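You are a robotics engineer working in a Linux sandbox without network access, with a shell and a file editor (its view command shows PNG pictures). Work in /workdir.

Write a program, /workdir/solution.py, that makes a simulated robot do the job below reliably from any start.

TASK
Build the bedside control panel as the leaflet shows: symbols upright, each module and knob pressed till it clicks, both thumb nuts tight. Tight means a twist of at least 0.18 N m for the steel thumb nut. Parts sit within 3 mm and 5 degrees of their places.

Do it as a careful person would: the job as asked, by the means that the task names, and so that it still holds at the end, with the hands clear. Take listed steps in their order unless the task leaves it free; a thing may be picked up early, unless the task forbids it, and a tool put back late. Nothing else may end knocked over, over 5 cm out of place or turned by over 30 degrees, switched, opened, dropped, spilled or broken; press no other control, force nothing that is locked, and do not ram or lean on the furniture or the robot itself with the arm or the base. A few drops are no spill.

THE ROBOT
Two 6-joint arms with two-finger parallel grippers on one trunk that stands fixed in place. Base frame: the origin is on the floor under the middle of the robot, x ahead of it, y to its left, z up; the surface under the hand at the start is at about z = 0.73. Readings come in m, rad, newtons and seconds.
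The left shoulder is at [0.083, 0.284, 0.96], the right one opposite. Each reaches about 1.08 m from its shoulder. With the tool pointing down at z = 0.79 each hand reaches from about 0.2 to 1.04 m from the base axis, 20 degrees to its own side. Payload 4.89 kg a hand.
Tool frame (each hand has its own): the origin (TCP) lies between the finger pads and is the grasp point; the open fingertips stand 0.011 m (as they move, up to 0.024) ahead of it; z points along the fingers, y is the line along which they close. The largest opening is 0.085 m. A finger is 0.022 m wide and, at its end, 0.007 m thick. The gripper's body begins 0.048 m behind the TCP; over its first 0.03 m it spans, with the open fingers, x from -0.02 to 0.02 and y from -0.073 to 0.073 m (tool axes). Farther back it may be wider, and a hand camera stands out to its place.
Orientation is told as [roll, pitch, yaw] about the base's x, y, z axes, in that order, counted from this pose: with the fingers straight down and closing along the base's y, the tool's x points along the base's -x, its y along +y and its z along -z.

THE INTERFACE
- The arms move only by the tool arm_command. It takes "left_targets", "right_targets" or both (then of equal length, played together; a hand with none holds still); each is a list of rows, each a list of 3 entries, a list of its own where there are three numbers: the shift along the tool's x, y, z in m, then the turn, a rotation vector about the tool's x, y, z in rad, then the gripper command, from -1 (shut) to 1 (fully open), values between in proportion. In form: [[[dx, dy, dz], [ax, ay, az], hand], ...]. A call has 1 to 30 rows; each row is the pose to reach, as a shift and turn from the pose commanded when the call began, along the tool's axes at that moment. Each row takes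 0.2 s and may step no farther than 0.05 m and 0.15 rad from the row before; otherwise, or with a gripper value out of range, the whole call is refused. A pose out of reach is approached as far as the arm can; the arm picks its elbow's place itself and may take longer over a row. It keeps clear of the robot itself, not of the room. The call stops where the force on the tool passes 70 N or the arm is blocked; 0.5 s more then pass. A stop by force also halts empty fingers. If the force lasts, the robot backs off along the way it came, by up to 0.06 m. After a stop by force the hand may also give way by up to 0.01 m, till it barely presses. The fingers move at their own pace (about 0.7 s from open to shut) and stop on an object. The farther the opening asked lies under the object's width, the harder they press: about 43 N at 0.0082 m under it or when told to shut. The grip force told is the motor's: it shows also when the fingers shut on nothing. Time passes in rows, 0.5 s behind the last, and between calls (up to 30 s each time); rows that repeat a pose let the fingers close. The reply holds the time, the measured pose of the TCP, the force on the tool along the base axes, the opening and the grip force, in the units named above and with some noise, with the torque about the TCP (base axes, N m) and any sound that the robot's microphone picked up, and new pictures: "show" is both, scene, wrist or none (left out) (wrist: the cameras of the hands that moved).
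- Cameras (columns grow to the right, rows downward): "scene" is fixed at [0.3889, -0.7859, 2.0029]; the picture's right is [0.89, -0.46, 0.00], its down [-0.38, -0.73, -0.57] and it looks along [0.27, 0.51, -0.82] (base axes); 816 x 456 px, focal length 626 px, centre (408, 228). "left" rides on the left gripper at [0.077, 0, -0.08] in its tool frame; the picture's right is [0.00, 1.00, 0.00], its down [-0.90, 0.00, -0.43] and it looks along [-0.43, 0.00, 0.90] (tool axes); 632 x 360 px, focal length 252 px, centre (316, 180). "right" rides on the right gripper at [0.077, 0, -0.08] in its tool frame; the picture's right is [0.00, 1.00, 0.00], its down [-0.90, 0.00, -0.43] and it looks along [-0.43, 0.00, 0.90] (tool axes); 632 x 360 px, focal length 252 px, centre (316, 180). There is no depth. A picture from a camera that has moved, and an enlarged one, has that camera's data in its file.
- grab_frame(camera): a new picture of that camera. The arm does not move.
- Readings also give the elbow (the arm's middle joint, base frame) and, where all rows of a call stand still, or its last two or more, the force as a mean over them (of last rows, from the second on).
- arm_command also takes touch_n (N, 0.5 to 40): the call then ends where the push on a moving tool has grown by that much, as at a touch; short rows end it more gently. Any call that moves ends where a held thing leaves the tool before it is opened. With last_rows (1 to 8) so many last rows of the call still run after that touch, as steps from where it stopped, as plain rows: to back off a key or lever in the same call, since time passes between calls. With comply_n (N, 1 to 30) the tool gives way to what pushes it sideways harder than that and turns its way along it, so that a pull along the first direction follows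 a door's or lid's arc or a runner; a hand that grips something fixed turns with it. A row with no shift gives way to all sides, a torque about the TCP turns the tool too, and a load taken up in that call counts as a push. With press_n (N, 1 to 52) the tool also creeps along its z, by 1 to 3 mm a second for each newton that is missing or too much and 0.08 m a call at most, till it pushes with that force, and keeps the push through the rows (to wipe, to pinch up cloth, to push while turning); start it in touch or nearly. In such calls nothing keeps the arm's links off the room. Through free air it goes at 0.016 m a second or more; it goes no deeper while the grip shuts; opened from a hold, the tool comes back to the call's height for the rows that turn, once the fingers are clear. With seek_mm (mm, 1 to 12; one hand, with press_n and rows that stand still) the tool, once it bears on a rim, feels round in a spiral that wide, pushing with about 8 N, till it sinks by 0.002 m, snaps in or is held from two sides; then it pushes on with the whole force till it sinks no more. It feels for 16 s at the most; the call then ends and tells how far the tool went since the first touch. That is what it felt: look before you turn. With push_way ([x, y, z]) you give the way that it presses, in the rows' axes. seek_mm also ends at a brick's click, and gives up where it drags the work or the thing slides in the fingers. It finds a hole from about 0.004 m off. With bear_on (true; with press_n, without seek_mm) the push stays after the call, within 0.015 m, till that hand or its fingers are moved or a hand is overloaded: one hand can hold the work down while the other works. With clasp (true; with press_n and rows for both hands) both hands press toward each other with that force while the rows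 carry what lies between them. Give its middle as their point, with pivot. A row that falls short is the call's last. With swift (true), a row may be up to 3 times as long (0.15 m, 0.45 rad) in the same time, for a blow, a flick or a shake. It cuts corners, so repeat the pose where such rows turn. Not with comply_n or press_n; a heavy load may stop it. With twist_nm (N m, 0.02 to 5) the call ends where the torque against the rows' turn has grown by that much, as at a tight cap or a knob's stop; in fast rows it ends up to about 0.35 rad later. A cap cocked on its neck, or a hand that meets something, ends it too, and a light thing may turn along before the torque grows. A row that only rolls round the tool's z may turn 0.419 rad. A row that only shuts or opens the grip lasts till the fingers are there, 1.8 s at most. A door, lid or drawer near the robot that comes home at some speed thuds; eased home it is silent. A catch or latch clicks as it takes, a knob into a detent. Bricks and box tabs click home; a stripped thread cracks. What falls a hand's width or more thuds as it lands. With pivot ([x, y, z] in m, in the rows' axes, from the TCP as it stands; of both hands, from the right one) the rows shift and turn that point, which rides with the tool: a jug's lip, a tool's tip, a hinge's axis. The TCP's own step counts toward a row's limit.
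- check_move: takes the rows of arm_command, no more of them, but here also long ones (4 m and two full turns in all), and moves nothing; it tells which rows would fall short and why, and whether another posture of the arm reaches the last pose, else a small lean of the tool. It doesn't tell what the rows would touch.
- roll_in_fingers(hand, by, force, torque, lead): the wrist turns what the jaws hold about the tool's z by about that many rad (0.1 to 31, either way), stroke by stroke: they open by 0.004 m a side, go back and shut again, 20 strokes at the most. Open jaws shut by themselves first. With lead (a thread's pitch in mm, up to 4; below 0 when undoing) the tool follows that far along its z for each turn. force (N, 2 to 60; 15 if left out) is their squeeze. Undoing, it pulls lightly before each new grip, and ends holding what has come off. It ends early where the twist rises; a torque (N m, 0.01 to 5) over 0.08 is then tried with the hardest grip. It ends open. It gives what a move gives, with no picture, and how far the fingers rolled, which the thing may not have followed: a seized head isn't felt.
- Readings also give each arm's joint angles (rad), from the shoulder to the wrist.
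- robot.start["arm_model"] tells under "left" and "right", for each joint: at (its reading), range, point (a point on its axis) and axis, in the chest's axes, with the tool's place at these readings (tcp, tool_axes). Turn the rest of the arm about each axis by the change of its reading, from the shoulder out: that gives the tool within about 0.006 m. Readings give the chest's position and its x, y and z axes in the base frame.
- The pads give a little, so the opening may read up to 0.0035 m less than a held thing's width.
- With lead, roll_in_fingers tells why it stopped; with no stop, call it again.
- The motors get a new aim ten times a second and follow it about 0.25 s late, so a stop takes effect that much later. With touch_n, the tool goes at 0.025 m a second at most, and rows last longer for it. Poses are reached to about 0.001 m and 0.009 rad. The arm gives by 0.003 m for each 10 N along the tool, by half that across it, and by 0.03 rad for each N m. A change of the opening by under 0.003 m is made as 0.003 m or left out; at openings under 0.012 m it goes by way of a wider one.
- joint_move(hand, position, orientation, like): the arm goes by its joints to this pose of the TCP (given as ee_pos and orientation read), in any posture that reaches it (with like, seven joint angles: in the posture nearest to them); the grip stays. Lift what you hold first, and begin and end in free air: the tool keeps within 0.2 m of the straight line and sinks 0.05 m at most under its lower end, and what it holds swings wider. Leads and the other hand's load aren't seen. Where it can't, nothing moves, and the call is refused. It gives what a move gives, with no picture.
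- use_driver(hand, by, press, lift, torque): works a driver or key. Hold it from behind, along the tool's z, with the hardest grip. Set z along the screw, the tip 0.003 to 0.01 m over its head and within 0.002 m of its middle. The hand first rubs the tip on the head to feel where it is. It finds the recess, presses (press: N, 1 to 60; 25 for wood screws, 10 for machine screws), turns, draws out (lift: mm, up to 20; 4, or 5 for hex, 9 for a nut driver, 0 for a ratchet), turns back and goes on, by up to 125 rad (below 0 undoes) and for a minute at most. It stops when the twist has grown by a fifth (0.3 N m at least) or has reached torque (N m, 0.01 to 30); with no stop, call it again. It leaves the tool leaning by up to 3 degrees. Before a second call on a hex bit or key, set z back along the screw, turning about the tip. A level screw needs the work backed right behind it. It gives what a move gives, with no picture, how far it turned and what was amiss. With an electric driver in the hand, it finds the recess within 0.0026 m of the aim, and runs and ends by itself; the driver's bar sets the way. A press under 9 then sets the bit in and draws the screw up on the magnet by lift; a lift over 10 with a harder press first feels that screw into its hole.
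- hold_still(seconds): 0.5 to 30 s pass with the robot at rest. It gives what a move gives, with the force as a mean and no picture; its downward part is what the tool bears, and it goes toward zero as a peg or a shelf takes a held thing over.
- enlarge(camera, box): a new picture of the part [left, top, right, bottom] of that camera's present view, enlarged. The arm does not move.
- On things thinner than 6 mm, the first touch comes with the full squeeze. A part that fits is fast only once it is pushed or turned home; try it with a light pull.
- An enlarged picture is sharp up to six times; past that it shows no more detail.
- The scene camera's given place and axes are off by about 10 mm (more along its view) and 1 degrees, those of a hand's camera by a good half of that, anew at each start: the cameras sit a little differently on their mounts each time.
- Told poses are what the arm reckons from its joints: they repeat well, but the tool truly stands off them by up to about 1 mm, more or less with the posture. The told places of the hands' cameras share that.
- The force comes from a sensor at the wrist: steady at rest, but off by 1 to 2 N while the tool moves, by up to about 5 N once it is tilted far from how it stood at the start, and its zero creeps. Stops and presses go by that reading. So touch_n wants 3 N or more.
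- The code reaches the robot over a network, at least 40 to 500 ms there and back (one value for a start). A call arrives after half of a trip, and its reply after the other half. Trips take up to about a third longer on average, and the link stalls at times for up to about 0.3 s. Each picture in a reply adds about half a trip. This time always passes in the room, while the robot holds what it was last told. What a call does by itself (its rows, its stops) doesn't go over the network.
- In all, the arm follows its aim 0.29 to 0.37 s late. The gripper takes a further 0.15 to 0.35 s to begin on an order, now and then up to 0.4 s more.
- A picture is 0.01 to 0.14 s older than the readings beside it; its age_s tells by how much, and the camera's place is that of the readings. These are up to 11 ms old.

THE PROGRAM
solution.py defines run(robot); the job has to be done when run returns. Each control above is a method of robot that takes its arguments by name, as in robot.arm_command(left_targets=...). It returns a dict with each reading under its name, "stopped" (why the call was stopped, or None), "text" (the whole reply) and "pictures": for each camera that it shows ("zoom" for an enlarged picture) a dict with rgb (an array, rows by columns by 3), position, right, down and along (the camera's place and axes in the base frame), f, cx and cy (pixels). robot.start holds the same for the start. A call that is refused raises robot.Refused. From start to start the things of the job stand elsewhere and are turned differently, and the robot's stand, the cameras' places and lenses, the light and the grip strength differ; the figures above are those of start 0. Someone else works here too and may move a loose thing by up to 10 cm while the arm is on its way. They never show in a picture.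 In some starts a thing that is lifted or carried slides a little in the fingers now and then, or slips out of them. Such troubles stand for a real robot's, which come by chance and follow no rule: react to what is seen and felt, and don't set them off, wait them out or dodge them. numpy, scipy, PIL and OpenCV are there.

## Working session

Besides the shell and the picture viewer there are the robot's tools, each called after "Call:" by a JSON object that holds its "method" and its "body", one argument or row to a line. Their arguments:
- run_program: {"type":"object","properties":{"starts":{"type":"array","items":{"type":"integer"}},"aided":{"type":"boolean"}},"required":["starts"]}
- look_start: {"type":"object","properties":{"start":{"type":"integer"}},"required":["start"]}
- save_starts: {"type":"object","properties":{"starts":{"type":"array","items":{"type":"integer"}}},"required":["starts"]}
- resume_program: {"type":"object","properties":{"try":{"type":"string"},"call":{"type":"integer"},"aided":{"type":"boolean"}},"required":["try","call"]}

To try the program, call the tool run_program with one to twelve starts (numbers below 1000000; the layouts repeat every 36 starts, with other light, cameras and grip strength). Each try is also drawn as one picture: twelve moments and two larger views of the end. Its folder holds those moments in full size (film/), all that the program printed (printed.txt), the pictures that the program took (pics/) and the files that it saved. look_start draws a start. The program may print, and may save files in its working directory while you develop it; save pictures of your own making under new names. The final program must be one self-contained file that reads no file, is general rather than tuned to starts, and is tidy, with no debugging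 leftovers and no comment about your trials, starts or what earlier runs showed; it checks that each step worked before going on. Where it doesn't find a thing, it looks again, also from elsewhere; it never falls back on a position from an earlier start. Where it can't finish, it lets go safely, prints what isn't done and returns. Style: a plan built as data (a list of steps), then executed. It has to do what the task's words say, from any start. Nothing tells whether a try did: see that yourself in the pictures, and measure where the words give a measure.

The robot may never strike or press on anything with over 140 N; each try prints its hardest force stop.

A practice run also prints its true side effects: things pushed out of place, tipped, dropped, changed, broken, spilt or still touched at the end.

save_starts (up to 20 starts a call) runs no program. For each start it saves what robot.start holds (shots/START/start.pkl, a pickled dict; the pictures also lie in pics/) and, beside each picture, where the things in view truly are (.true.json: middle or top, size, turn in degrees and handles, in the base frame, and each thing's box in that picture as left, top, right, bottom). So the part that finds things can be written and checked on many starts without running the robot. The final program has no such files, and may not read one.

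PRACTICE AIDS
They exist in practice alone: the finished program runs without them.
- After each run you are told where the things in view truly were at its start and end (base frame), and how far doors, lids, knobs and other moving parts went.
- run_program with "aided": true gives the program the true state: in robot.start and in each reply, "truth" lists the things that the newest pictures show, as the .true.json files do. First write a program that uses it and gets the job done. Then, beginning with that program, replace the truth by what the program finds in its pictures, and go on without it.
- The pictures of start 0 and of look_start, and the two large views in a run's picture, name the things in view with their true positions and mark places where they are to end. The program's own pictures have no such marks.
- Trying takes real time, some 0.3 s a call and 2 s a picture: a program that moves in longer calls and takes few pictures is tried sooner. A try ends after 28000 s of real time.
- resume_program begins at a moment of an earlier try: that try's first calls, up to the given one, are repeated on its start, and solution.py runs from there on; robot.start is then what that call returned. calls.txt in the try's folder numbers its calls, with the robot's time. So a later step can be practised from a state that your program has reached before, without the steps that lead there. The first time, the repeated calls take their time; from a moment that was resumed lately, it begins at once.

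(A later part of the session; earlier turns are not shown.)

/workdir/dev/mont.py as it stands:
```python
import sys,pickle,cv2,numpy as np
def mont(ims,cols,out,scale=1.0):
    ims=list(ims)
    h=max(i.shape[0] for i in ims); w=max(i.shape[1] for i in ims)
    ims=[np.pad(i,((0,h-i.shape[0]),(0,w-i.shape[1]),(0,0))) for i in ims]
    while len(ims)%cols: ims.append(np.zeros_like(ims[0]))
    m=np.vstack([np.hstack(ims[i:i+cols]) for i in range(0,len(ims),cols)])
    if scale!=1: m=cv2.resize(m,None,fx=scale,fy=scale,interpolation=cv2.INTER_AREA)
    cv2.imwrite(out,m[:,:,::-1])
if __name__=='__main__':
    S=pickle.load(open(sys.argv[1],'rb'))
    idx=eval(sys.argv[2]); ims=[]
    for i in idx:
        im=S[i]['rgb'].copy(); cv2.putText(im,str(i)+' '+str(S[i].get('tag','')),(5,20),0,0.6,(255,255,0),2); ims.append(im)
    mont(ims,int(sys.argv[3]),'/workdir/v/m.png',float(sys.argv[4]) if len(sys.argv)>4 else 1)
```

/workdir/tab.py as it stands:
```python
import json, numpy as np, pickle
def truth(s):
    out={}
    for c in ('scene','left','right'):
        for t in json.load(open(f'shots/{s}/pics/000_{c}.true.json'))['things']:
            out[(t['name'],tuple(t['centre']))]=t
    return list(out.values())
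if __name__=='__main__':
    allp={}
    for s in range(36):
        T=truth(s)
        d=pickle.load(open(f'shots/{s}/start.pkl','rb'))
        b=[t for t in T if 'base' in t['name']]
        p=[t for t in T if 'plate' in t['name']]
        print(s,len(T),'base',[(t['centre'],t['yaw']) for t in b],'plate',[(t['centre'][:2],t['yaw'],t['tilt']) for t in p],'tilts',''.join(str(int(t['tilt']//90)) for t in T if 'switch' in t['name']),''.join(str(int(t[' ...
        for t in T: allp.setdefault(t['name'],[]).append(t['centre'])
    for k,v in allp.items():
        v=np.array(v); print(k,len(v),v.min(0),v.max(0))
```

View /workdir/v/m.png

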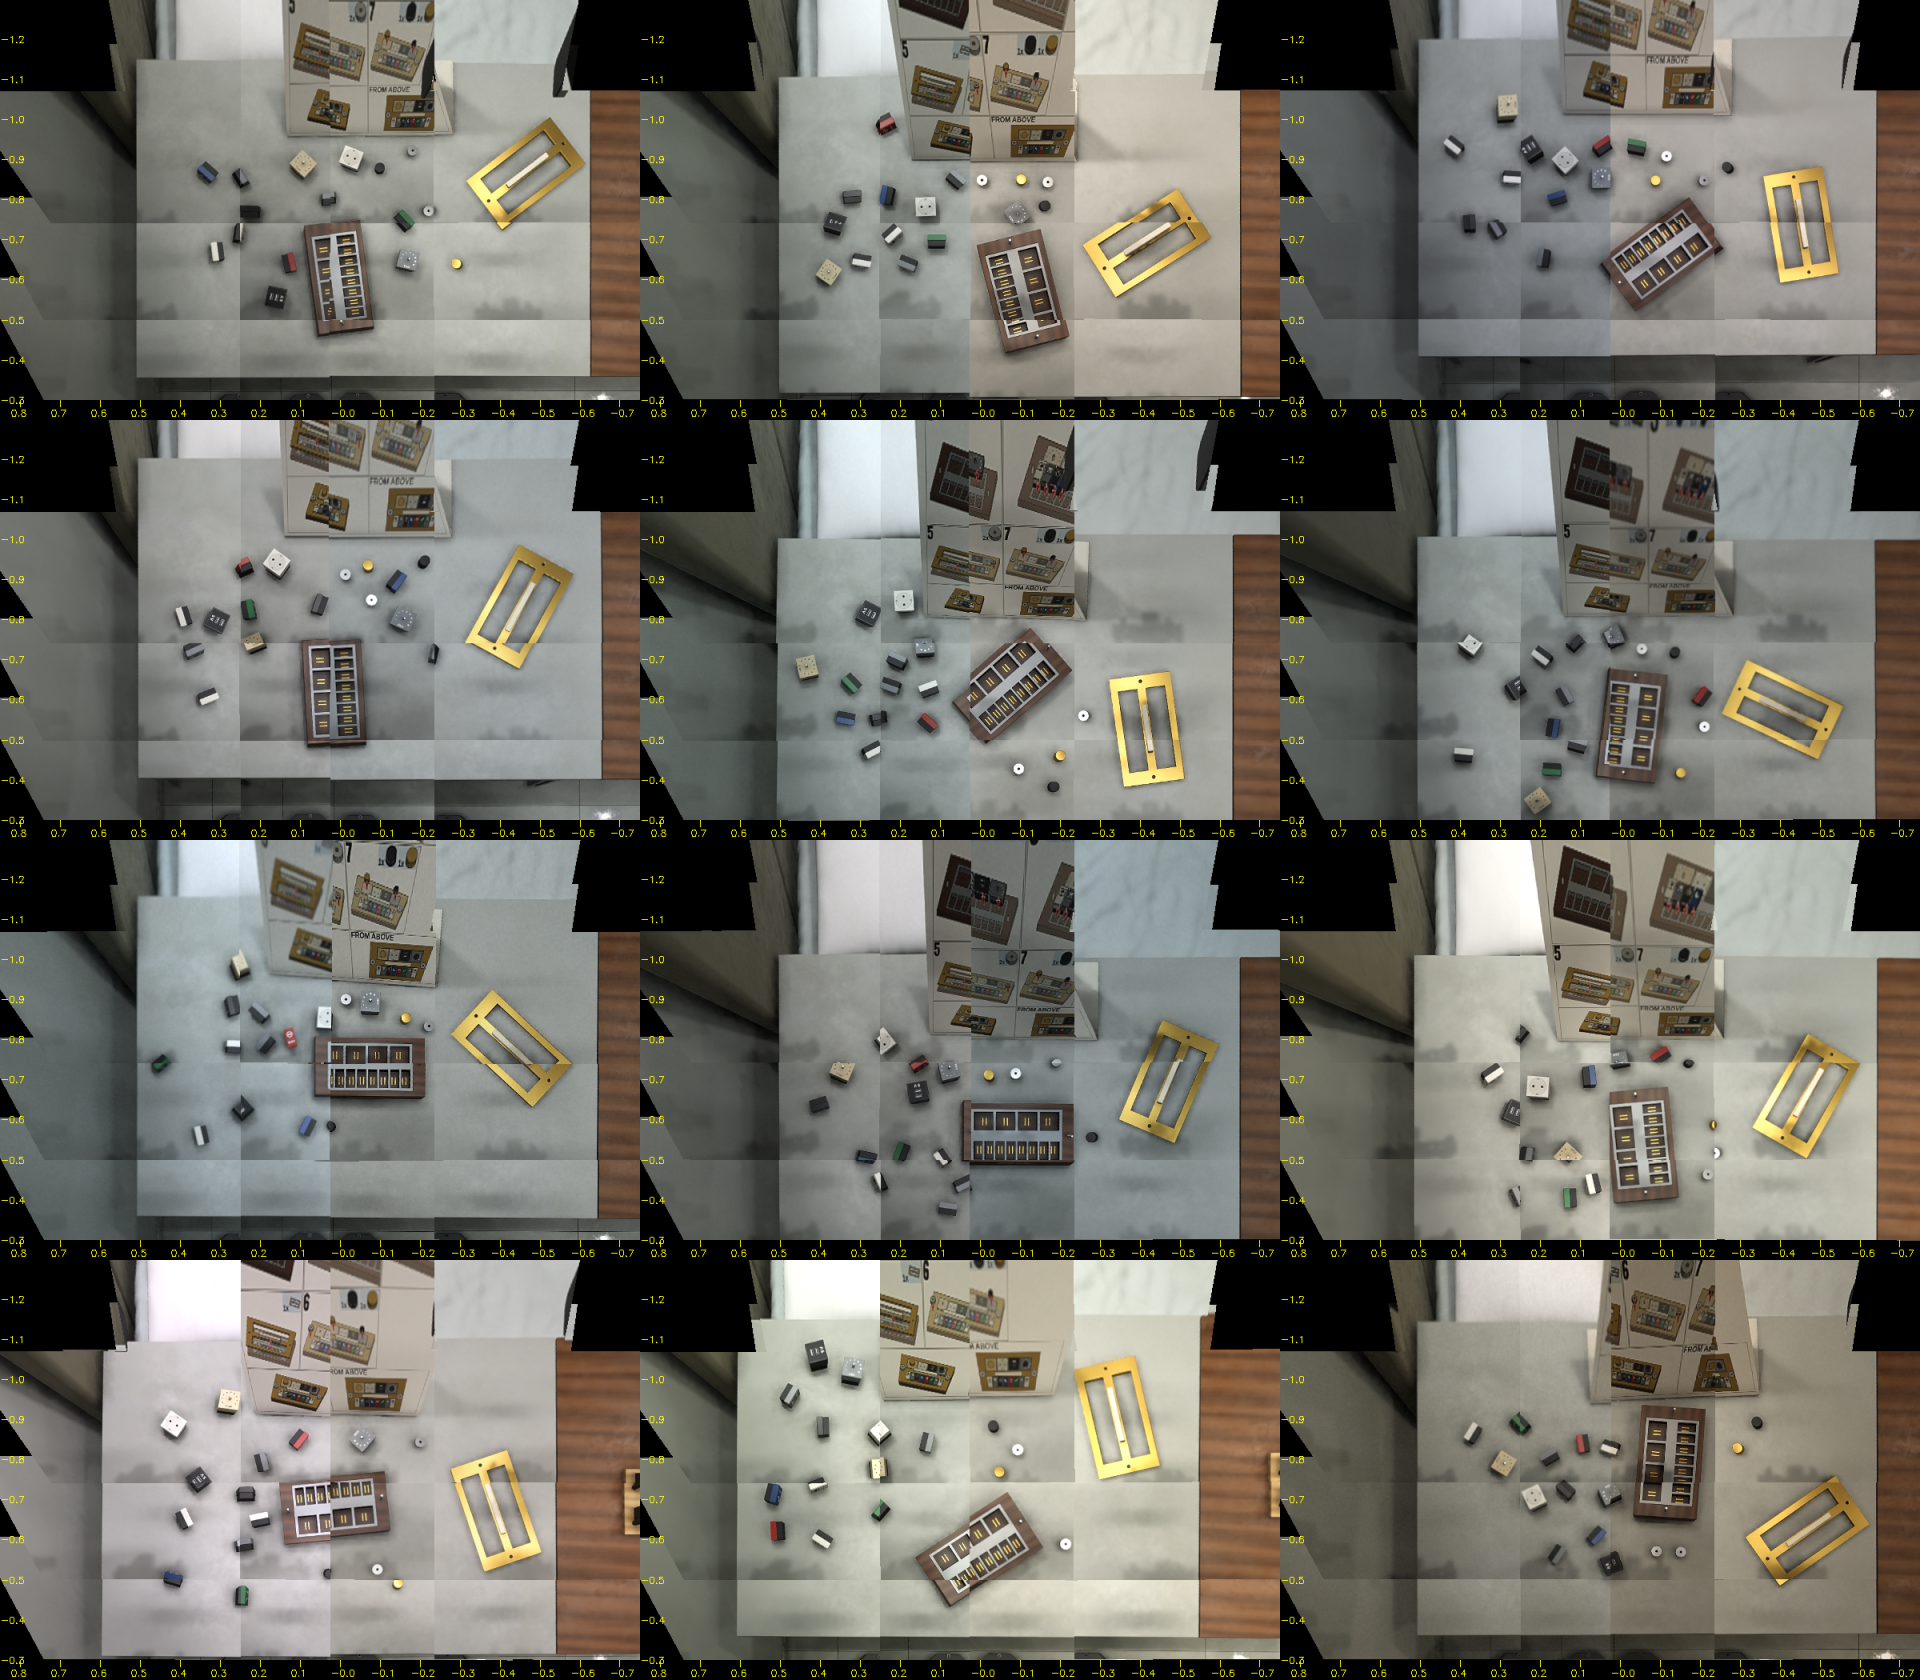

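```bash
mkdir -p /workdir/src; cd /workdir/src; cat > p1.py <<'EOF'
"""Builds the bedside control panel as its leaflet shows.

The hand cameras survey the table and are calibrated on the panel base. Every thing is found by
fitting its known edges to the pictures, and is measured again just before it is gripped and once
more in the hand. Lengths are in metres unless a comment says mm; poses are 4 x 4 matrices.
"""
import itertools
import math
from collections import namedtuple

import cv2
import numpy as np
from scipy.optimize import least_squares, linear_sum_assignment

MM = 1e-3
DEG = math.pi / 180
X, Y, Z = np.eye(3)
HANDS = ('left', 'right')


# ---------------------------------------------------------------- poses

def turn(vector):
    return cv2.Rodrigues(np.asarray(vector, float))[0]


def turn_vector(R):
    return cv2.Rodrigues(np.ascontiguousarray(R[:3, :3]))[0].ravel()


def pose(R=np.eye(3), at=(0, 0, 0)):
    T = np.eye(4)
    T[:3, :3], T[:3, 3] = R, at
    return T


def inverse(T):
    return pose(T[:3, :3].T, -T[:3, :3].T @ T[:3, 3])


def carry(T, points):
    return np.asarray(points) @ T[:3, :3].T + T[:3, 3]


def shifted(T, by):
    return pose(T[:3, :3], T[:3, 3] + by)


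def nudged(T, step, axes=np.eye(3)):
    """T after a shift (step[:3]) and a turn about its own origin (step[3:]), both told in `axes`."""
    return pose(turn(axes @ step[3:]) @ T[:3, :3], T[:3, 3] + axes @ step[:3])


def gap(A, B):
    """Distance and angle between two poses."""
    return np.linalg.norm(A[:3, 3] - B[:3, 3]), np.linalg.norm(turn_vector(A[:3, :3].T @ B[:3, :3]))


def unit(v):
    return v / np.maximum(np.linalg.norm(v, axis=-1, keepdims=True), 1e-12)


def extents(x, y, z):
    """Tolerances along and about three axes, given in mm and degrees."""
    return np.array([x[0] * MM, y[0] * MM, z[0] * MM, x[1] * DEG, y[1] * DEG, z[1] * DEG])


# ---------------------------------------------------------------- shapes

# A prism along z, in mm. Forms: box, disc, pit (only its rim shows), hole (goes right through),
# outline (edges without bulk) and bulk (bulk without edges).
Prism = namedtuple('Prism', 'form x y width length bottom top radius', defaults=(0,))
CORNERS = np.array(list(itertools.product((-1, 1), repeat=3)))


class Shape:
    """A thing's edges as points, each with the normals of its two faces, and its bulk as boxes."""

    def __init__(self, prisms, pitch=4):
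        self.prisms, self.pitch = prisms, pitch
        edges, boxes = [], []
        for p in prisms:
            owner = -1
            if p.form in ('box', 'disc', 'bulk'):
                owner = len(boxes)
                boxes.append([[p.x, p.y, (p.bottom + p.top) / 2], [p.width / 2, p.length / 2, (p.top - p.bottom) / 2]])
            if p.form != 'bulk':
                edges += [(*edge, owner) for edge in self._edges(p)]
        points, self.face_a, self.face_b, radius, self.smooth, self.owner = map(np.array, zip(*edges))
        self.radius = radius[:, None] * MM
        self.core = points * MM - self.radius * (self.face_a + self.face_b)
        self.tangent = unit(np.cross(self.face_a, self.face_b))
        self.boxes = np.array(boxes).reshape(-1, 2, 3) * MM

    def _edges(self, p):
        middle, half = np.array([p.x, p.y, 0]), np.array([p.width, p.length, 0]) / 2
        sides = [X, Y, -X, -Y]
        if p.form == 'disc':
            angles = np.linspace(0, 2 * math.pi, max(8, round(math.pi * p.width / self.pitch)), endpoint=False)
            rim = [(middle + n * p.width / 2, n) for n in (turn(a * Z) @ X for a in angles)]
        else:
            rim = []
            for n, t in zip(sides, np.roll(sides, 1, 0)):
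                count = max(2, round(2 * abs(t @ half) / self.pitch))
                rim += [(middle + (n + t * s) * half, n) for s in np.linspace(-1, 1, count + 2)[1:-1]]
        hollow = p.form in ('pit', 'hole')
        for point, n in rim:
            yield point + p.top * Z, -n if hollow else n, Z, p.radius, False
            if p.form != 'pit' and p.top > p.bottom:
                yield point + p.bottom * Z, -n if hollow else n, -Z, p.radius, False
        if not hollow:
            is_disc = p.form == 'disc'
            for a, b in zip(sides, np.roll(sides, 1, 0)):
                for z in np.linspace(p.bottom, p.top, round((p.top - p.bottom) / self.pitch) + 2)[1:-1]:
                    yield middle + (a + b) * half + z * Z, a, b, p.width / 2 if is_disc else p.radius, is_disc

    def edges_from(self, eye):
        """Points, tangents and weights of the edges that show from `eye`; outlines count double."""
        a = (self.face_a * (eye - self.core)).sum(1, keepdims=True)
        b = (self.face_b * (eye - self.core)).sum(1, keepdims=True)
        outline = (a > 0) != (b > 0)
        crease = (a > 0) & (b > 0) & ~self.smooth[:, None]
        out = np.where(outline, abs(b) * self.face_a + abs(a) * self.face_b, self.face_a + self.face_b)
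        points = self.core + self.radius * unit(out)
        keep = np.flatnonzero(outline | crease)
        behind = pierced(points[keep], eye, self.boxes) & (self.owner[keep, None] != np.arange(len(self.boxes)))
        keep = keep[~behind.any(1)]
        return points[keep], self.tangent[keep], np.where(outline[keep, 0], 1.0, 0.5)

    def joined(self, other, at):
        x, y, z = np.asarray(at) / MM
        moved = [p._replace(x=p.x + x, y=p.y + y, bottom=p.bottom + z, top=p.top + z) for p in other.prisms]
        return Shape(self.prisms + moved, self.pitch)


def pierced(points, eye, boxes):
    """Which of the boxes (middle, half size) stand between each point and the eye."""
    ray = (eye - points)[:, None]
    ray = np.where(abs(ray) < 1e-9, 1e-9, ray)
    middle, half = (boxes[:, 0] - points[:, None]) / ray, boxes[:, 1] / abs(ray)
    return np.maximum((middle - half).max(2), 0) + 1e-3 < np.minimum((middle + half).min(2), 1)


# ---------------------------------------------------------------- the kit

def module_shape(body, cap, shaft=False):
    prisms = [Prism('box', 0, 0, body, 42, -14, 0, 0.5), Prism('box', 0, 0, cap, 44, 0, 14, 1)]
    return Shape(prisms + [Prism('disc', 0, 0, 5, 5, 14, 23)] * shaft)


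FRAME_TOP = 26
STUDS = (-120, 120)
WIDE_SEATS = [((i - 1.5) * 51, 34) for i in range(4)]
SWITCH_SEATS = [((i - 3.5) * 25.5, -34) for i in range(8)]

# Loose parts have their origin in their middle; base, plate and leaflet on their underside.
SWITCH = module_shape(20, 22)
WIDE = module_shape(44, 48)
DIAL = module_shape(44, 48, shaft=True)
ROUND = Shape([Prism('disc', 0, 0, 25.5, 25.5, -7.5, 7.5, 0.7)], 3)
KNOB = Shape([Prism('disc', 0, 0, 25.5, 25.5, -8, 8, 1)], 3)
NUT = Shape([Prism('disc', 0, 0, 25.5, 25.5, -3.6, 7, 0.5)], 3)
BASE = Shape([Prism('box', 0, 0, 270, 150, 3, FRAME_TOP)]
             + [Prism('outline', 0, 0, 211, 123, FRAME_TOP, FRAME_TOP)]
             + [Prism('pit', x, y, 45.2, 43.2, 12, FRAME_TOP) for x, y in WIDE_SEATS]
             + [Prism('pit', x, y, 21.2, 43.2, 12, FRAME_TOP) for x, y in SWITCH_SEATS]
             + [Prism('disc', x, 0, 6, 6, FRAME_TOP, 45) for x in STUDS], 8)
PLATE = Shape([Prism('outline', 0, 0, 270, 150, 0, 8), Prism('box', 0, 0, 124, 13, 8, 26, 1)]
              + [Prism('hole', 0, y, 205.4, 47.5, 0, 8) for y in (-34, 34)]
              + [Prism('bulk', 0, y, 269, w, 0.3, 7.7) for y, w in ((-66.4, 16.2), (0, 19.5), (66.4, 16.2))]
              + [Prism('bulk', x, 0, 31.3, 149, 0.3, 7.7) for x in (-118.85, 118.85)], 8)
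TABLE = Shape([Prism('outline', 0, 0, 800, 1150, 0, 0)], 15)
LEAFLET = Shape([Prism('outline', 0, 0, 200, 420, 0, 0)], 10)


# ---------------------------------------------------------------- the robot's body

DOWN = np.diag([-1.0, 1.0, -1.0])
UPPER_ARM, FOREARM, WRIST_OFFSET, WRIST_LINK, TOOL_LENGTH = 0.425, 0.392, 0.1333, 0.1, 0.242
MAX_OPENING = 0.085


def fingertip(opening):
    """How far the fingertips stand ahead of the TCP."""
    return math.sqrt(0.05715 ** 2 - (opening / 2 - 0.0049) ** 2) - 0.0325


def finger_boxes(opening):
    """The fingers in the tool frame, as (middle, half size)."""
    tip = fingertip(opening) / MM
    return np.array([[[0, side * (opening / 2 / MM + thick / 2), tip - (near + far) / 2], [wide, thick / 2, (far - near) / 2]]
                     for side in (-1, 1)
                     for wide, thick, near, far in ((11, 7.5, 0, 38), (11, 14, 7, 45), (14, 24, 33, 50), (20, 34, 42, 72))]) * MM


# ---------------------------------------------------------------- pictures

class View:
    """A picture from a hand camera. `mount` is that camera's shared correction to its told pose."""

    def __init__(self, picture, mount, tool, opening):
        self.pixels = cv2.GaussianBlur(picture['rgb'].astype(np.float32), (0, 0), 0.7)
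        axes = np.column_stack([picture['right'], picture['down'], picture['along']])
        self.told = pose(turn(turn_vector(axes)), picture['position'])
        self.focal, self.centre = picture['f'], np.array([picture['cx'], picture['cy']]) - 0.5
        self.size = np.array(self.pixels.shape[1::-1])
        self.mount = mount
        self.screens = [(tool, finger_boxes(opening) + [[0], [1.5 * MM]])]

    def camera(self, mount=None):
        return nudged(self.told, self.mount if mount is None else mount, self.told[:3, :3])

    def project(self, points, mount=None):
        local = carry(inverse(self.camera(mount)), points)
        return self.centre + self.focal * local[..., :2] / np.maximum(local[..., 2:], 1e-3)

    def sees(self, points, screens=()):
        """Which points are in the picture and behind neither the fingers nor other boxes."""
        at, eye = self.project(points), self.camera()[:3, 3]
        seen = ((at > 3) & (at < self.size - 4)).all(1)
        for T, boxes in [*self.screens, *screens]:
            seen[seen] = ~pierced(carry(inverse(T), points[seen]), carry(inverse(T), eye), boxes).any(1)
        return seen

    def sample(self, at):
        at = at.astype(np.float32)
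        return cv2.remap(self.pixels, at[..., 0], at[..., 1], cv2.INTER_LINEAR, borderMode=cv2.BORDER_REPLICATE)


class Edges:
    """A shape's edge points in one view, and the picture's contrast across each of them."""
    FAINT = 4.0

    def __init__(self, view, shape, T, screens=()):
        points, tangents, weights = shape.edges_from(carry(inverse(T), view.camera()[:3, 3]))
        seen = view.sees(carry(T, points), screens)
        self.view, self.T, self.points, self.weights = view, T, points[seen], weights[seen]
        self.at = view.project(carry(T, self.points))
        self.normals = unit(view.project(carry(T, self.points + 1e-4 * tangents[seen])) - self.at) @ [[0, 1], [-1, 0]]

    def offsets(self, T, mount=None):
        """How far the edges move across themselves, in pixels, with the shape at T."""
        return ((self.view.project(carry(T, self.points), mount) - self.at) * self.normals).sum(1)

    def rates(self, axes):
        return np.column_stack([self.offsets(nudged(self.T, step, axes)) for step in np.eye(6) * 1e-5]) / 1e-5

    def contrast(self, reach):
        """Contrast at half-pixel steps from -reach to reach (a whole number of pixels)."""
        steps = np.arange(-2 * reach - 1, 2 * reach + 2) / 2
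        line = self.view.sample(self.at[:, None] + steps[:, None] * self.normals[:, None])
        return np.sqrt(((line[:, 2:] - line[:, :-2]) ** 2).mean(2))

    def nearest(self, reach):
        """Offset of the clearest edge near each point, and how clear it is, from 0 to 1."""
        contrast = self.contrast(reach)
        before, here, after = contrast[:, :-2], contrast[:, 1:-1], contrast[:, 2:]
        steps = np.arange(1 - 2 * reach, 2 * reach) / 2
        peaks = np.where((here > before) & (here >= after), here, 0)
        best = (np.sqrt(peaks) * np.exp(-(steps / reach) ** 2)).argmax(1)
        before, here, after, peak = (a[np.arange(len(best)), best] for a in (before, here, after, peaks))
        fine = (before - after) / np.minimum(before - 2 * here + after, -1e-6) / 4
        return steps[best] + np.clip(fine, -0.25, 0.25), peak ** 2 / (peak ** 2 + self.FAINT ** 2)


def edges_in(views, shape, T, screens):
    return [e for e in (Edges(view, shape, T, screens) for view in views) if len(e.points) >= 8]


def search(shape, T, views, span, axes=np.eye(3), screens=()):
    """Tries ever finer grids of poses within `span` (three of its six entries) for the best edge match."""
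    free = np.flatnonzero(span)
    grid = np.array(list(itertools.product(np.linspace(-1, 1, 9), repeat=len(free))))
    for scale in (1, 0.35, 0.12):
        steps, score = grid * span[free] * scale, -0.03 * (grid ** 2).sum(1)
        found = edges_in(views, shape, T, screens)
        for e in found:
            rates = e.rates(axes)[:, free]
            moves = rates @ steps.T
            reach = int(abs(moves).max()) + 2
            contrast = e.contrast(reach)
            match = contrast / (contrast + 2 * Edges.FAINT)
            cell = max(1, int(np.median(abs(rates) @ span[free]) * scale / 3))
            match = cv2.blur(cv2.dilate(match, np.ones((1, cell | 1))), (cell | 1, 1))
            hits = np.take_along_axis(match, np.rint(2 * (moves + reach)).astype(int), 1)
            score += e.weights @ hits / sum(f.weights.sum() for f in found)
        step = np.zeros(6)
        step[free] = steps[score.argmax()]
        T = nudged(T, step, axes)
    return T


def settle(shape, T, views, give, axes=np.eye(3), screens=()):
    """Least-squares fit to the nearest edges, held to T by `give`. Returns the pose and its support (0 to 1)."""
    start, moved, support = T, np.zeros(6), 0.0
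    for reach in (3, 2, 2, 2):
        found = edges_in(views, shape, T, screens)
        if not found:
            return start, 0.0
        rates = np.vstack([e.rates(axes) for e in found]) * give
        offsets, clear = np.hstack([e.nearest(reach) for e in found])
        weights = np.concatenate([e.weights for e in found])
        support = np.average(clear * (abs(offsets) < 1.2), weights=weights)
        trust = weights * clear / (1 + (offsets * 3 / reach) ** 2) / 0.5
        moved += np.linalg.solve(rates.T * trust @ rates + np.eye(6), rates.T @ (trust * offsets) - moved)
        T = nudged(start, moved * give, axes)
    return T, support


def align(shape, T, views, span, slack=0.0, axes=np.eye(3), screens=()):
    return settle(shape, search(shape, T, views, span, axes, screens), views, span + slack, axes, screens)


def calibrate(shape, T, views):
    """Fits the views' shared camera mount together with the shape's pose; returns that pose and its support."""
    mount = views[0].mount
    give = np.r_[extents((50, 0.2), (50, 0.2), (10, 10)), extents((8, 1), (8, 1), (8, 1))]
    for span, reach in ((14, 4), (6, 3), (0, 3), (0, 2), (0, 2)):
        guesses = [search(shape, T, [v], extents((span, 0), (span, 0), (0, span / 4))) if span else T for v in views]
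        found = [e for v, guess in zip(views, guesses) for e in edges_in([v], shape, guess, ())]
        if not found:
            return T, 0.0
        offsets, clear = np.hstack([e.nearest(reach) for e in found])

        def misfit(x):
            moved = np.concatenate([e.offsets(nudged(T, x[:6]), x[6:]) for e in found])
            return np.r_[(moved - offsets) * clear, 0.3 * x / give]

        x = least_squares(misfit, np.r_[np.zeros(6), mount], x_scale=give, loss='soft_l1', f_scale=0.3, max_nfev=8).x
        T, mount[:] = nudged(T, x[:6]), x[6:]
    return settle(shape, T, views, give[:6])


# ---------------------------------------------------------------- finding things

class Grid:
    """Square cells over a part of the table; rows run along x, columns along y."""

    def __init__(self, low, high, cell):
        self.low, self.cell = np.array(low[:2], float), cell
        self.shape = tuple(np.ceil((np.array(high[:2]) - self.low) / cell).astype(int))

    def index(self, points):
        return np.rint((points[..., :2] - self.low) / self.cell).astype(int)

    def place(self, index):
        return self.low + self.cell * np.asarray(index)

    def points(self, z, every=1):
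        flat = self.place(np.stack(np.mgrid[:self.shape[0]:every, :self.shape[1]:every], -1))
        return np.dstack([flat, np.full(flat.shape[:2], z)])


def edge_field(views, grid, z):
    """The views' edges laid onto the level plane z, where those at that height agree, as doubled directions."""
    field, total = np.zeros((*grid.shape, 2), np.float32), np.zeros(grid.shape, np.float32)
    coarse, points = grid.points(z, 4), grid.points(z).astype(np.float32)
    for view in views:
        seen = view.sees(coarse.reshape(-1, 3)).reshape(coarse.shape[:2])
        if not seen.any():
            continue
        eye = view.camera()[:3, 3]
        weight = seen * (eye[2] - z) ** 2 / ((coarse - eye) ** 2).sum(2) ** 2
        weight = cv2.resize(cv2.erode(weight.astype(np.float32), None), grid.shape[::-1])
        flat = cv2.GaussianBlur(view.sample(view.project(points)), (0, 0), 0.6)
        dx, dy = cv2.Sobel(flat, -1, 0, 1) / 8, cv2.Sobel(flat, -1, 1, 0) / 8
        xx, yy, xy = (dx * dx).mean(2), (dy * dy).mean(2), (dx * dy).mean(2)
        field += np.dstack([xx - yy, 2 * xy]) * (weight / (xx + yy + Edges.FAINT ** 2))[..., None]
        total += weight
    return field / np.maximum(total, 0.1)[..., None]


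def top_edges(shape, R):
    """The level edges that show best from above with the shape turned by R, and their height."""
    points, tangents, _ = shape.edges_from(R.T @ [0.01, 0.02, 50])
    points, tangents = points @ R.T, tangents @ R.T
    level = abs(tangents[:, 2]) < 0.5
    points, tangents = points[level], tangents[level]
    alike = abs(points[:, 2, None] - points[:, 2]) < 2 * MM
    chosen = alike[(alike.sum(1) * (1 + points[:, 2])).argmax()]
    return points[chosen], tangents[chosen], points[chosen, 2].mean()


def proposals(shape, R, z, yaws, views, grid, count, allowed=None):
    """Up to `count` likely poses of a shape that rests turned by R with its origin at height z."""
    points, tangents, rise = top_edges(shape, R)
    field = cv2.GaussianBlur(edge_field(views, grid, z + rise), (0, 0), 0.7)
    half = int(np.linalg.norm(points[:, :2], axis=1).max() / grid.cell) + 2
    best, best_yaw = np.zeros(grid.shape, np.float32), np.zeros(grid.shape, np.float32)
    for yaw in yaws:
        rows, columns = np.rint(points @ turn(yaw * Z).T / grid.cell).astype(int).T[:2] + half
        doubled = 2 * (np.arctan2(tangents[:, 1], tangents[:, 0]) + yaw)
        score = 0
        for channel, weights in enumerate((-np.cos(doubled), -np.sin(doubled))):
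            kernel = np.zeros((2 * half + 1,) * 2, np.float32)
            np.add.at(kernel, (rows, columns), weights / len(points))
            score = score + cv2.filter2D(field[..., channel], -1, kernel, borderType=cv2.BORDER_CONSTANT)
        best_yaw[score > best] = yaw
        best = np.maximum(best, score)
    if allowed is not None:
        best *= allowed
    found = []
    while len(found) < count and best.max() > 0.08:
        peak = np.unravel_index(best.argmax(), best.shape)
        found.append((float(best[peak]), pose(turn(best_yaw[peak] * Z) @ R, [*grid.place(peak), z])))
        cv2.circle(best, (int(peak[1]), int(peak[0])), int(12 * MM / grid.cell), 0, -1)
    return found
EOF
cat > ../dev/t1.py <<'EOF'
import sys,time,pickle,glob; sys.path[:0]=['/workdir/src','/workdir/dev','/workdir']
from p1 import *
from mont import mont
from tab import truth
def load(st):
    S=pickle.load(open(glob.glob(f'/workdir/runs/01[45]_start{st}/shots.pkl')[0],'rb'))
    M={h:np.zeros(6) for h in HANDS}
    V=[View(s,M[s['hand']],pose(s['tool'][1],s['tool'][0]),s['width']) for s in S]
    return V,{h:[v for v,s in zip(V,S) if s['hand']==h] for h in HANDS},M
def yaw(T): return math.degrees(math.atan2(T[1,0],T[0,0]))
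def draw(v,items,scale=1):
    im=cv2.resize(v.pixels.clip(0,255).astype(np.uint8),None,fx=scale,fy=scale,interpolation=cv2.INTER_CUBIC)
    for shape,T in items:
        e=Edges(v,shape,T)
        for u,w in zip(e.at,e.weights): cv2.circle(im,tuple(int(x) for x in ((u+.5)*scale-.5)*16),14,(255,0,255) if w==1 else (0,255,0),-1,cv2.LINE_AA,4)
    return im
ALL=(0,1,5,26,38,40,43,44,49,50,53,54,57,59,65,68)
if __name__=='__main__':
  for st in ALL:
    V,H,M=load(st); t=time.time()
    g=Grid((0.1,-0.8),(1.4,0.8),4*MM)
    ta=proposals(TABLE,np.eye(3),.73,np.arange(-4,4.1,1)*DEG,V,g,2)
    le=proposals(LEAFLET,np.eye(3),.73,np.arange(-15,15.1,1.5)*DEG,V,g,2,g.points(0)[...,0]>ta[0][1][0,3]+.15)
    t1=time.time()
    g=Grid((0.25,-0.7),(1.15,0.4),2.5*MM)
    ba=proposals(BASE,np.eye(3),.73,np.arange(0,360,3)*DEG,H['right'],g,2)
    pl=proposals(PLATE,np.eye(3),.73,np.arange(0,180,2)*DEG,H['right'],g,2)
    t2=time.time()
    f=lambda L:' '.join('%.2f(%.3f %.3f %.0f)'%(s,T[0,3],T[1,3],yaw(T)) for s,T in L)
    tr=truth(st%36); b=[(x['centre'][:2],x['yaw']) for x in tr if 'base' in x['name']+'' or 'plate' in x['name']]
    print(st,'T',f(ta),'L',f(le),'\n   B',f(ba),'P',f(pl),b,'%.1f %.1f'%(t1-t,t2-t1))
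EOF
cd /workdir; python3 dev/t1.py
```

```text
0 T 0.63(0.816 -0.072 0) 0.50(0.804 -0.068 0) L 0.46(1.112 -0.112 0) 0.41(1.124 -0.116 -2) 
   B 0.82(0.682 -0.077 -114) 0.58(0.663 -0.125 -114) P 0.84(0.843 -0.460 4) 0.67(0.833 -0.462 4) [([0.675, -0.075], -113.0), ([0.834, -0.457], 3.0)] 0.7 2.2
1 T 0.61(0.856 0.028 0) 0.47(0.852 0.040 0) L 0.35(1.156 0.408 0) 0.32(1.160 0.064 2) 
   B 0.65(0.858 0.000 -99) 0.47(0.850 -0.052 -99) P 0.74(0.927 -0.372 50) 0.63(0.935 -0.365 50) [([0.867, 0.001], -98.0), ([0.936, -0.365], -130.0)] 0.6 2.2
5 T 0.62(0.856 -0.020 0) 0.45(0.860 -0.008 0) L 0.42(1.144 -0.028 2) 0.37(1.156 -0.024 -2) 
   B 0.73(0.868 -0.025 -171) 0.56(0.895 -0.022 -171) P 0.81(0.758 -0.430 144) 0.65(0.750 -0.422 144) [([0.87, -0.023], -172.0), ([0.759, -0.43], -36.0)] 0.7 2.3
26 T 0.68(0.852 -0.024 0) 0.48(0.752 -0.024 0) L 0.40(1.148 -0.008 2) 0.38(1.148 -0.028 -2) 
   B 0.85(0.715 -0.080 -180) 0.61(0.688 -0.080 0) P 0.86(0.815 -0.390 8) 0.70(0.805 -0.392 8) [([0.723, -0.077], 179.0), ([0.823, -0.387], -172.0)] 0.7 2.2
38 T 0.48(0.760 -0.048 0) 0.41(0.760 -0.068 0) L 0.36(1.056 -0.072 0) 0.32(1.052 0.296 2) 
   B 0.68(0.600 0.005 6) 0.51(0.573 0.000 -174) P 0.73(0.607 0.010 8) 0.63(0.863 -0.457 128) [([0.605, -0.001], 8.0), ([0.871, -0.474], 128.0)] 0.6 2.2
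40 T 0.59(0.716 -0.072 0) 0.41(0.728 -0.076 0) L 0.40(1.000 -0.036 2) 0.36(1.112 -0.032 2) 
   B 0.75(0.565 -0.102 -165) 0.53(0.540 -0.110 15) P 0.77(0.695 -0.417 122) 0.63(0.690 -0.407 122) [([0.565, -0.102], -166.0), ([0.692, -0.415], 122.0)] 0.7 2.2
43 T 0.60(0.812 -0.068 0) 0.45(0.808 -0.056 0) L 0.42(1.108 -0.064 -2) 0.38(1.104 -0.076 -2) 
   B 0.65(0.660 -0.102 126) 0.46(0.645 -0.080 -54) P 0.81(0.735 -0.450 8) 0.64(0.667 -0.102 126) [([0.659, -0.102], 126.0), ([0.734, -0.452], -171.0)] 0.7 2.2
44 T 0.75(0.804 -0.072 0) 0.51(0.736 -0.072 0) L 0.47(1.104 -0.068 0) 0.43(1.100 -0.080 0) 
   B 0.80(0.617 0.018 3) 0.58(0.590 0.018 -177) P 0.82(0.830 -0.447 150) 0.66(0.823 -0.440 150) [([0.624, 0.02], 3.0), ([0.837, -0.441], -29.0)] 0.7 2.2
49 T 0.30(0.608 -0.060 1) 0.25(0.620 -0.052 0) L 0.37(0.900 -0.068 -2) 0.32(0.916 -0.420 0) 
   B 0.82(0.635 -0.067 -48) 0.56(0.653 -0.087 132) P 0.91(0.528 -0.415 8) 0.74(0.518 -0.417 8) [([0.629, -0.081], -49.0), ([0.522, -0.429], -172.0)] 0.6 2.2
50 T 0.34(0.604 -0.064 0) 0.30(0.636 -0.064 0) L 0.32(0.908 0.300 0) 0.30(0.904 -0.428 0) 
   B 0.70(0.530 -0.030 174) 0.50(0.557 -0.032 -6) P 0.69(0.575 -0.405 64) 0.66(0.535 -0.025 174) [([0.534, -0.025], 173.0), ([0.577, -0.404], -115.0)] 0.6 2.2
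53 T 0.72(0.756 -0.068 0) 0.51(0.724 -0.068 0) L 0.38(1.040 -0.040 -5) 0.35(1.044 -0.028 -5) 
   B 0.84(0.728 -0.067 -90) 0.59(0.728 -0.095 90) P 0.83(0.777 -0.430 48) 0.67(0.770 -0.437 48) [([0.732, -0.067], -90.0), ([0.782, -0.43], -132.0)] 0.7 2.2
54 T 0.41(0.612 -0.072 0) 0.37(0.628 -0.072 0) L 0.37(0.908 -0.440 0) 0.33(0.908 -0.084 -2) 
   B 0.83(0.560 -0.087 -90) 0.58(0.560 -0.115 90) P 0.83(0.698 -0.470 156) 0.68(0.688 -0.465 156) [([0.563, -0.084], -90.0), ([0.697, -0.465], 157.0)] 0.7 2.3
57 T 0.39(0.612 -0.064 0) 0.36(0.640 -0.064 0) L 0.36(0.908 -0.432 0) 0.34(0.900 -0.056 -2) 
   B 0.76(0.532 -0.052 6) 0.55(0.508 -0.055 -174) P 0.87(0.663 -0.465 150) 0.69(0.653 -0.460 150) [([0.534, -0.058], 6.0), ([0.664, -0.469], -29.0)] 0.7 2.3
59 T 0.39(0.716 0.040 0) 0.30(0.716 0.020 0) L 0.36(0.920 -0.744 0) 0.34(1.004 0.004 -2) 
   B 0.76(0.680 0.018 96) 0.52(0.682 -0.010 -84) P 0.83(0.672 -0.387 18) 0.69(0.663 -0.390 18) [([0.679, 0.017], 96.0), ([0.669, -0.391], 19.0)] 0.7 2.3
65 T 0.72(0.760 0.032 0) 0.53(0.724 0.032 0) L 0.36(1.048 0.032 2) 0.33(1.048 0.048 3) 
   B 0.82(0.573 0.005 -57) 0.54(0.545 0.050 -57) P 0.80(0.902 -0.345 14) 0.66(0.892 -0.347 14) [([0.571, 0.004], -57.0), ([0.903, -0.344], -166.0)] 0.7 2.3
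68 T 0.60(0.764 -0.064 0) 0.42(0.724 -0.064 0) L 0.37(1.044 -0.132 3) 0.33(1.056 -0.124 8) 
   B 0.72(0.785 -0.120 -3) 0.53(0.758 -0.117 177) P 0.84(0.623 -0.465 126) 0.65(0.615 -0.457 126) [([0.781, -0.121], -4.0), ([0.617, -0.468], -55.0)] 0.7 2.3
```

```bash
cd /workdir; python3 dev/mont.py runs/015_start65/shots.pkl "[4,6,7,8,9,10]" 3 1; cat shots/29/pics/000_scene.true.json | python3 -c "
import json,sys
for t in json.load(sys.stdin)['things']: print(t['name'],t.get('size'))" | tail -4; grep -l leaflet shots/*/pics/*.true.json | head -3; grep -h -A12 leaflet shots/*/pics/*.true.json | head -c 600
```

```text
socket module [0.048, 0.044, 0.028]
charger module [0.048, 0.044, 0.028]
fan speed module [0.048, 0.044, 0.037]
fan speed knob [0.026, 0.026, 0.016]
```

View /workdir/v/m.png

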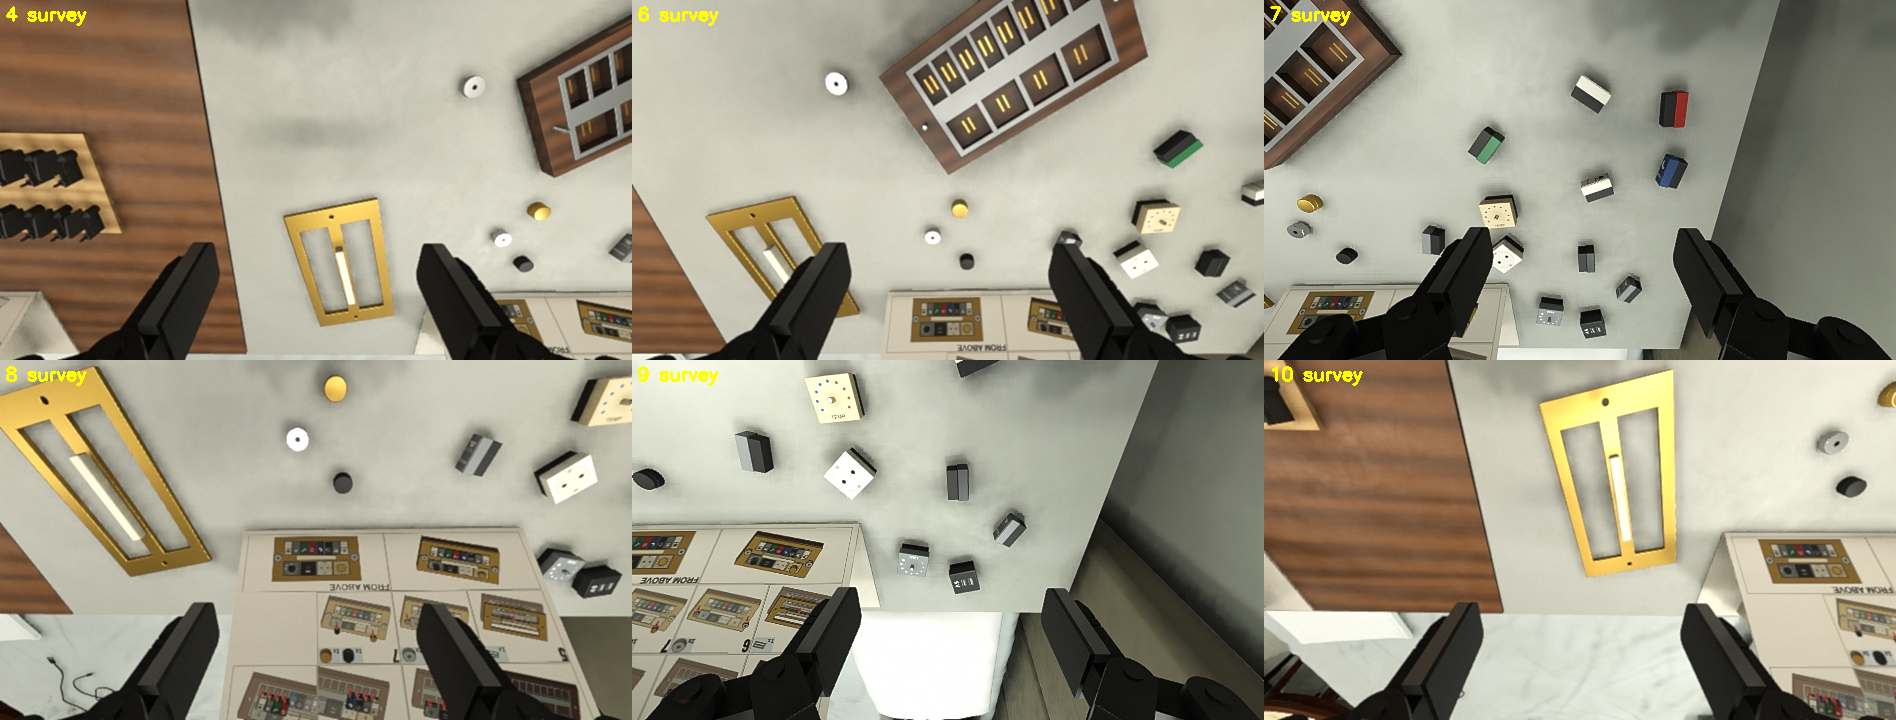

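```bash
cd /workdir; cat > dev/t2.py <<'EOF'
from t1 import *
SHEET=Shape([Prism('outline',0,0,284,420,0,0)],8)
out={};ims=[]
for st in ALL:
    V,H,M=load(st); t=time.time()
    g=Grid((0.25,-0.7),(1.15,0.4),2.5*MM)
    B=proposals(BASE,np.eye(3),.73,np.arange(0,360,3)*DEG,H['right'],g,1)[0][1]
    t=time.time()
    for h in ('right','left'):
        B2,s=calibrate(BASE,B,H[h]); print(st,h,np.round(B2[:3,3],4),'%.1f'%yaw(B2),'%.2f'%s,np.round(M[h]*1000,1),'%.1f'%(time.time()-t))
        if h=='right': Br=B2
        else:
            for v in H['left']: v.told=shifted(v.told,Br[:3,3]-B2[:3,3])
    z=Br[2,3]
    g=Grid((0.1,-0.8),(1.4,0.8),4*MM)
    ta=proposals(TABLE,np.eye(3),z,np.arange(-4,4.1,1)*DEG,V,g,1)[0][1]
    loc=carry(inverse(ta),g.points(0))
    le=proposals(LEAFLET,np.eye(3),z,np.arange(-15,15.1,1.5)*DEG,V,g,1,(abs(loc[...,0]-.28)<.08)&(abs(loc[...,1])<.25))[0][1]
    K=pose(turn(-69.4*DEG*Y),(-.05,0,.133))
    T,s=align(SHEET,le@K,V,extents((20,0),(60,0),(0,4)),extents((1,0),(1,3),(3,1)))
    print('   table',np.round(ta[:3,3],3),'leaf',np.round(le[:3,3],3),round(yaw(le)),np.round((T@inverse(K))[:3,3],3),round(yaw(T)),'%.2f tilt %.1f'%(s,math.degrees(math.asin(T[2,0]))))
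    out[st]=(Br,[v.told for v in V],M,ta,T)
    if st in (1,49,53,65): ims+=[draw(V[i],[(SHEET,T),(BASE,Br)]) for i in (6,8,9)]
pickle.dump(out,open('dev/cal.pkl','wb')); mont(ims,3,'v/m.png')
EOF
python3 dev/t2.py
```

```text
0 right [ 0.663  -0.0759  0.727 ] -112.9 0.96 [  0.1 -11.8  -5.3  19.7   6.4   0.7] 0.3
0 left [ 0.6702 -0.0746  0.7272] -112.9 0.97 [ 1.  -7.3 -0.4 -6.1  1.4 -1.3] 0.6
   table [ 0.796 -0.068  0.727] leaf [ 1.088 -0.112  0.727] 0 [ 1.099 -0.112  0.727] 0 0.80 tilt 69.3
1 right [0.8648 0.0023 0.7244] -97.8 0.96 [ 3.  -0.2 18.5 -1.6  6.7 -1.2] 0.4
1 left [0.8661 0.0015 0.7249] -97.8 0.96 [ 0.   2.3  5.6  5.9 -1.9 -7.1] 0.7
   table [0.86  0.036 0.724] leaf [1.156 0.032 0.724] 0 [1.159 0.033 0.717] 0 0.83 tilt 62.5
5 right [ 0.8666 -0.0266  0.725 ] -172.2 0.96 [-0.5 -5.4 -2.2 -4.7 -4.7 13.3] 0.3
5 left [ 0.8614 -0.0424  0.7179] -172.2 0.63 [ -3.7  -6.    8.2  13.9 -11.7   3.4] 0.6
   table [ 0.856 -0.02   0.725] leaf [ 1.144 -0.024  0.725] 2 [ 1.151 -0.028  0.725] 1 0.82 tilt 67.2
26 right [ 0.7197 -0.0819  0.728 ] 179.2 0.97 [-3.6 -0.2  6.8 -5.8  6.8  5.1] 0.3
26 left [ 0.7215 -0.0745  0.7289] 179.2 0.97 [ 1.8  0.5 -7.2 -3.6  2.3  2.2] 0.6
   table [ 0.856 -0.024  0.728] leaf [ 1.152 -0.028  0.728] -2 [ 1.157 -0.023  0.722] 0 0.91 tilt 63.2
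38 right [0.606  0.0047 0.7237] 7.6 0.97 [-0.8  3.4 -6.7 -2.  -4.4 -6.9] 0.2
38 left [ 0.6037 -0.0013  0.7293] 7.6 0.96 [ 1.  -0.2 -0.6 -6.6 -8.  -3.1] 0.4
   table [ 0.76  -0.06   0.724] leaf [ 1.06  -0.072  0.724] 2 [ 1.069 -0.07   0.723] 1 0.72 tilt 69.0
40 right [ 0.5492 -0.0942  0.7334] -165.9 0.96 [  8.4 -12.5  -3.3   6.8   1.    1.4] 0.3
40 left [ 0.5725 -0.1028  0.7215] -166.0 0.97 [ 0.2  0.7 -0.7  0.4  2.3  3.6] 0.5
   table [ 0.7   -0.06   0.733] leaf [ 0.976 -0.032  0.733] 0 [ 0.979 -0.039  0.733] 0 0.73 tilt 68.9
43 right [ 0.6574 -0.1223  0.7267] 126.1 0.89 [-22.9   2.4  -8.7  14.6   4.9   9.7] 0.3
43 left [ 0.6593 -0.0947  0.7245] 126.2 0.92 [ 0.8  1.5 -0.9  5.2 17.8  6.7] 0.7
   table [ 0.808 -0.088  0.727] leaf [ 1.108 -0.084  0.727] -2 [ 1.109 -0.089  0.724] -1 0.75 tilt 66.4
44 right [0.6156 0.0151 0.7311] 3.0 0.96 [-0.6 -4.   5.3 -5.8 -1.3  5.2] 0.2
44 left [0.6229 0.019  0.7307] 3.0 0.96 [ 3.3  1.1  2.9 -2.8 -1.8  1.4] 0.5
   table [ 0.8   -0.072  0.731] leaf [ 1.096 -0.068  0.731] 0 [ 1.104 -0.073  0.729] 0 0.83 tilt 66.8
49 right [ 0.6239 -0.0652  0.7259] -48.9 0.93 [ 4.6 -9.5  1.3  5.9 -6.6  0.3] 0.3
49 left [ 0.6324 -0.0352  0.7241] -48.8 0.90 [ 42.7  -4.8   3.8 -19.5   7.3 -11.4] 0.6
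   table [ 0.604 -0.052  0.726] leaf [ 0.892 -0.056  0.726] -2 [ 0.895 -0.06   0.727] -2 0.67 tilt 69.0
50 right [ 0.5087 -0.0442  0.7095] 173.5 0.93 [-14.4 -29.6  -3.4  -7.3  -8.6   2.6] 0.3
50 left [ 0.5308 -0.0242  0.7329] 173.4 0.96 [ 1.5 -1.1 -2.   1.5  1.1  3.4] 0.5
   table [ 0.584 -0.088  0.71 ] leaf [ 0.88  -0.088  0.71 ] 0 [ 0.885 -0.088  0.709] 0 0.56 tilt 69.4
53 right [ 0.7362 -0.1721  0.7214] -90.1 0.96 [-105.9    2.8   10.5   -0.8    2.8   -6. ] 0.4
53 left [ 0.7197 -0.0678  0.7234] -89.9 0.89 [ -0.6 -14.4   0.6   0.2   3.5  -4.4] 0.8
   table [ 0.764 -0.172  0.721] leaf [ 1.048 -0.144  0.721] -3 [ 1.051 -0.144  0.721] -4 0.65 tilt 68.5
54 right [ 0.5604 -0.0887  0.7356] -90.5 0.97 [-0.2  3.3 -5.3  4.9 -0.5  3.5] 0.4
54 left [ 0.5674 -0.0864  0.7288] -90.4 0.96 [-2.2  0.9 -1.1  7.4  8.   9.5] 0.7
   table [ 0.604 -0.072  0.736] leaf [ 0.896 -0.088  0.736] -2 [ 0.907 -0.094  0.736] 0 0.67 tilt 69.6
57 right [ 0.5984 -0.0844  0.7723] 5.4 0.97 [-29.1  74.   -5.7  -4.6  -7.1  -6.3] 0.4
57 left [ 0.5172 -0.0815  0.7489] 4.2 0.62 [ -0.   -0.5   0.9  13.3 -67.9   6.8] 0.6
   table [ 0.672 -0.096  0.772] leaf [ 0.964 -0.088  0.772] 0 [ 0.975 -0.085  0.771] 0 0.59 tilt 69.5
59 right [ 0.6758 -0.0767  0.7283] 95.4 0.97 [-96.   -6.2  -7.7  -4.5  -1.3   6.6] 0.4
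59 left [0.6823 0.0143 0.7302] 95.6 0.97 [-0.2  4.9 -5.  -9.9 11.6 -1.2] 0.7
   table [ 0.716 -0.06   0.728] leaf [ 1.004 -0.088  0.728] -2 [ 1.012 -0.084  0.728] -2 0.62 tilt 69.7
65 right [ 0.5557 -0.0585  0.77  ] -56.7 0.97 [-63.7   1.2 -35.8  -1.2   5.4  -6.7] 0.3
65 left [0.5726 0.0068 0.7385] -56.7 0.98 [ 0.8  6.9 -9.5 -2.9  2.3 -5.3] 0.5
   table [ 0.744 -0.028  0.77 ] leaf [ 1.032 -0.032  0.77 ] 2 [ 1.034 -0.039  0.771] 1 0.56 tilt 67.6
68 right [ 0.7769 -0.1181  0.7265] -4.4 0.96 [-0.2 -7.3 -5.5  3.1  2.   6.2] 0.4
68 left [ 0.7558 -0.0955  0.7015] -2.3 0.47 [ -0.1 -44.4  -1.8 -21.2  36.6 -10.4] 0.7
   table [ 0.756 -0.068  0.726] leaf [ 1.04  -0.132  0.726] 2 [ 1.049 -0.137  0.727] 2 0.68 tilt 68.9
```

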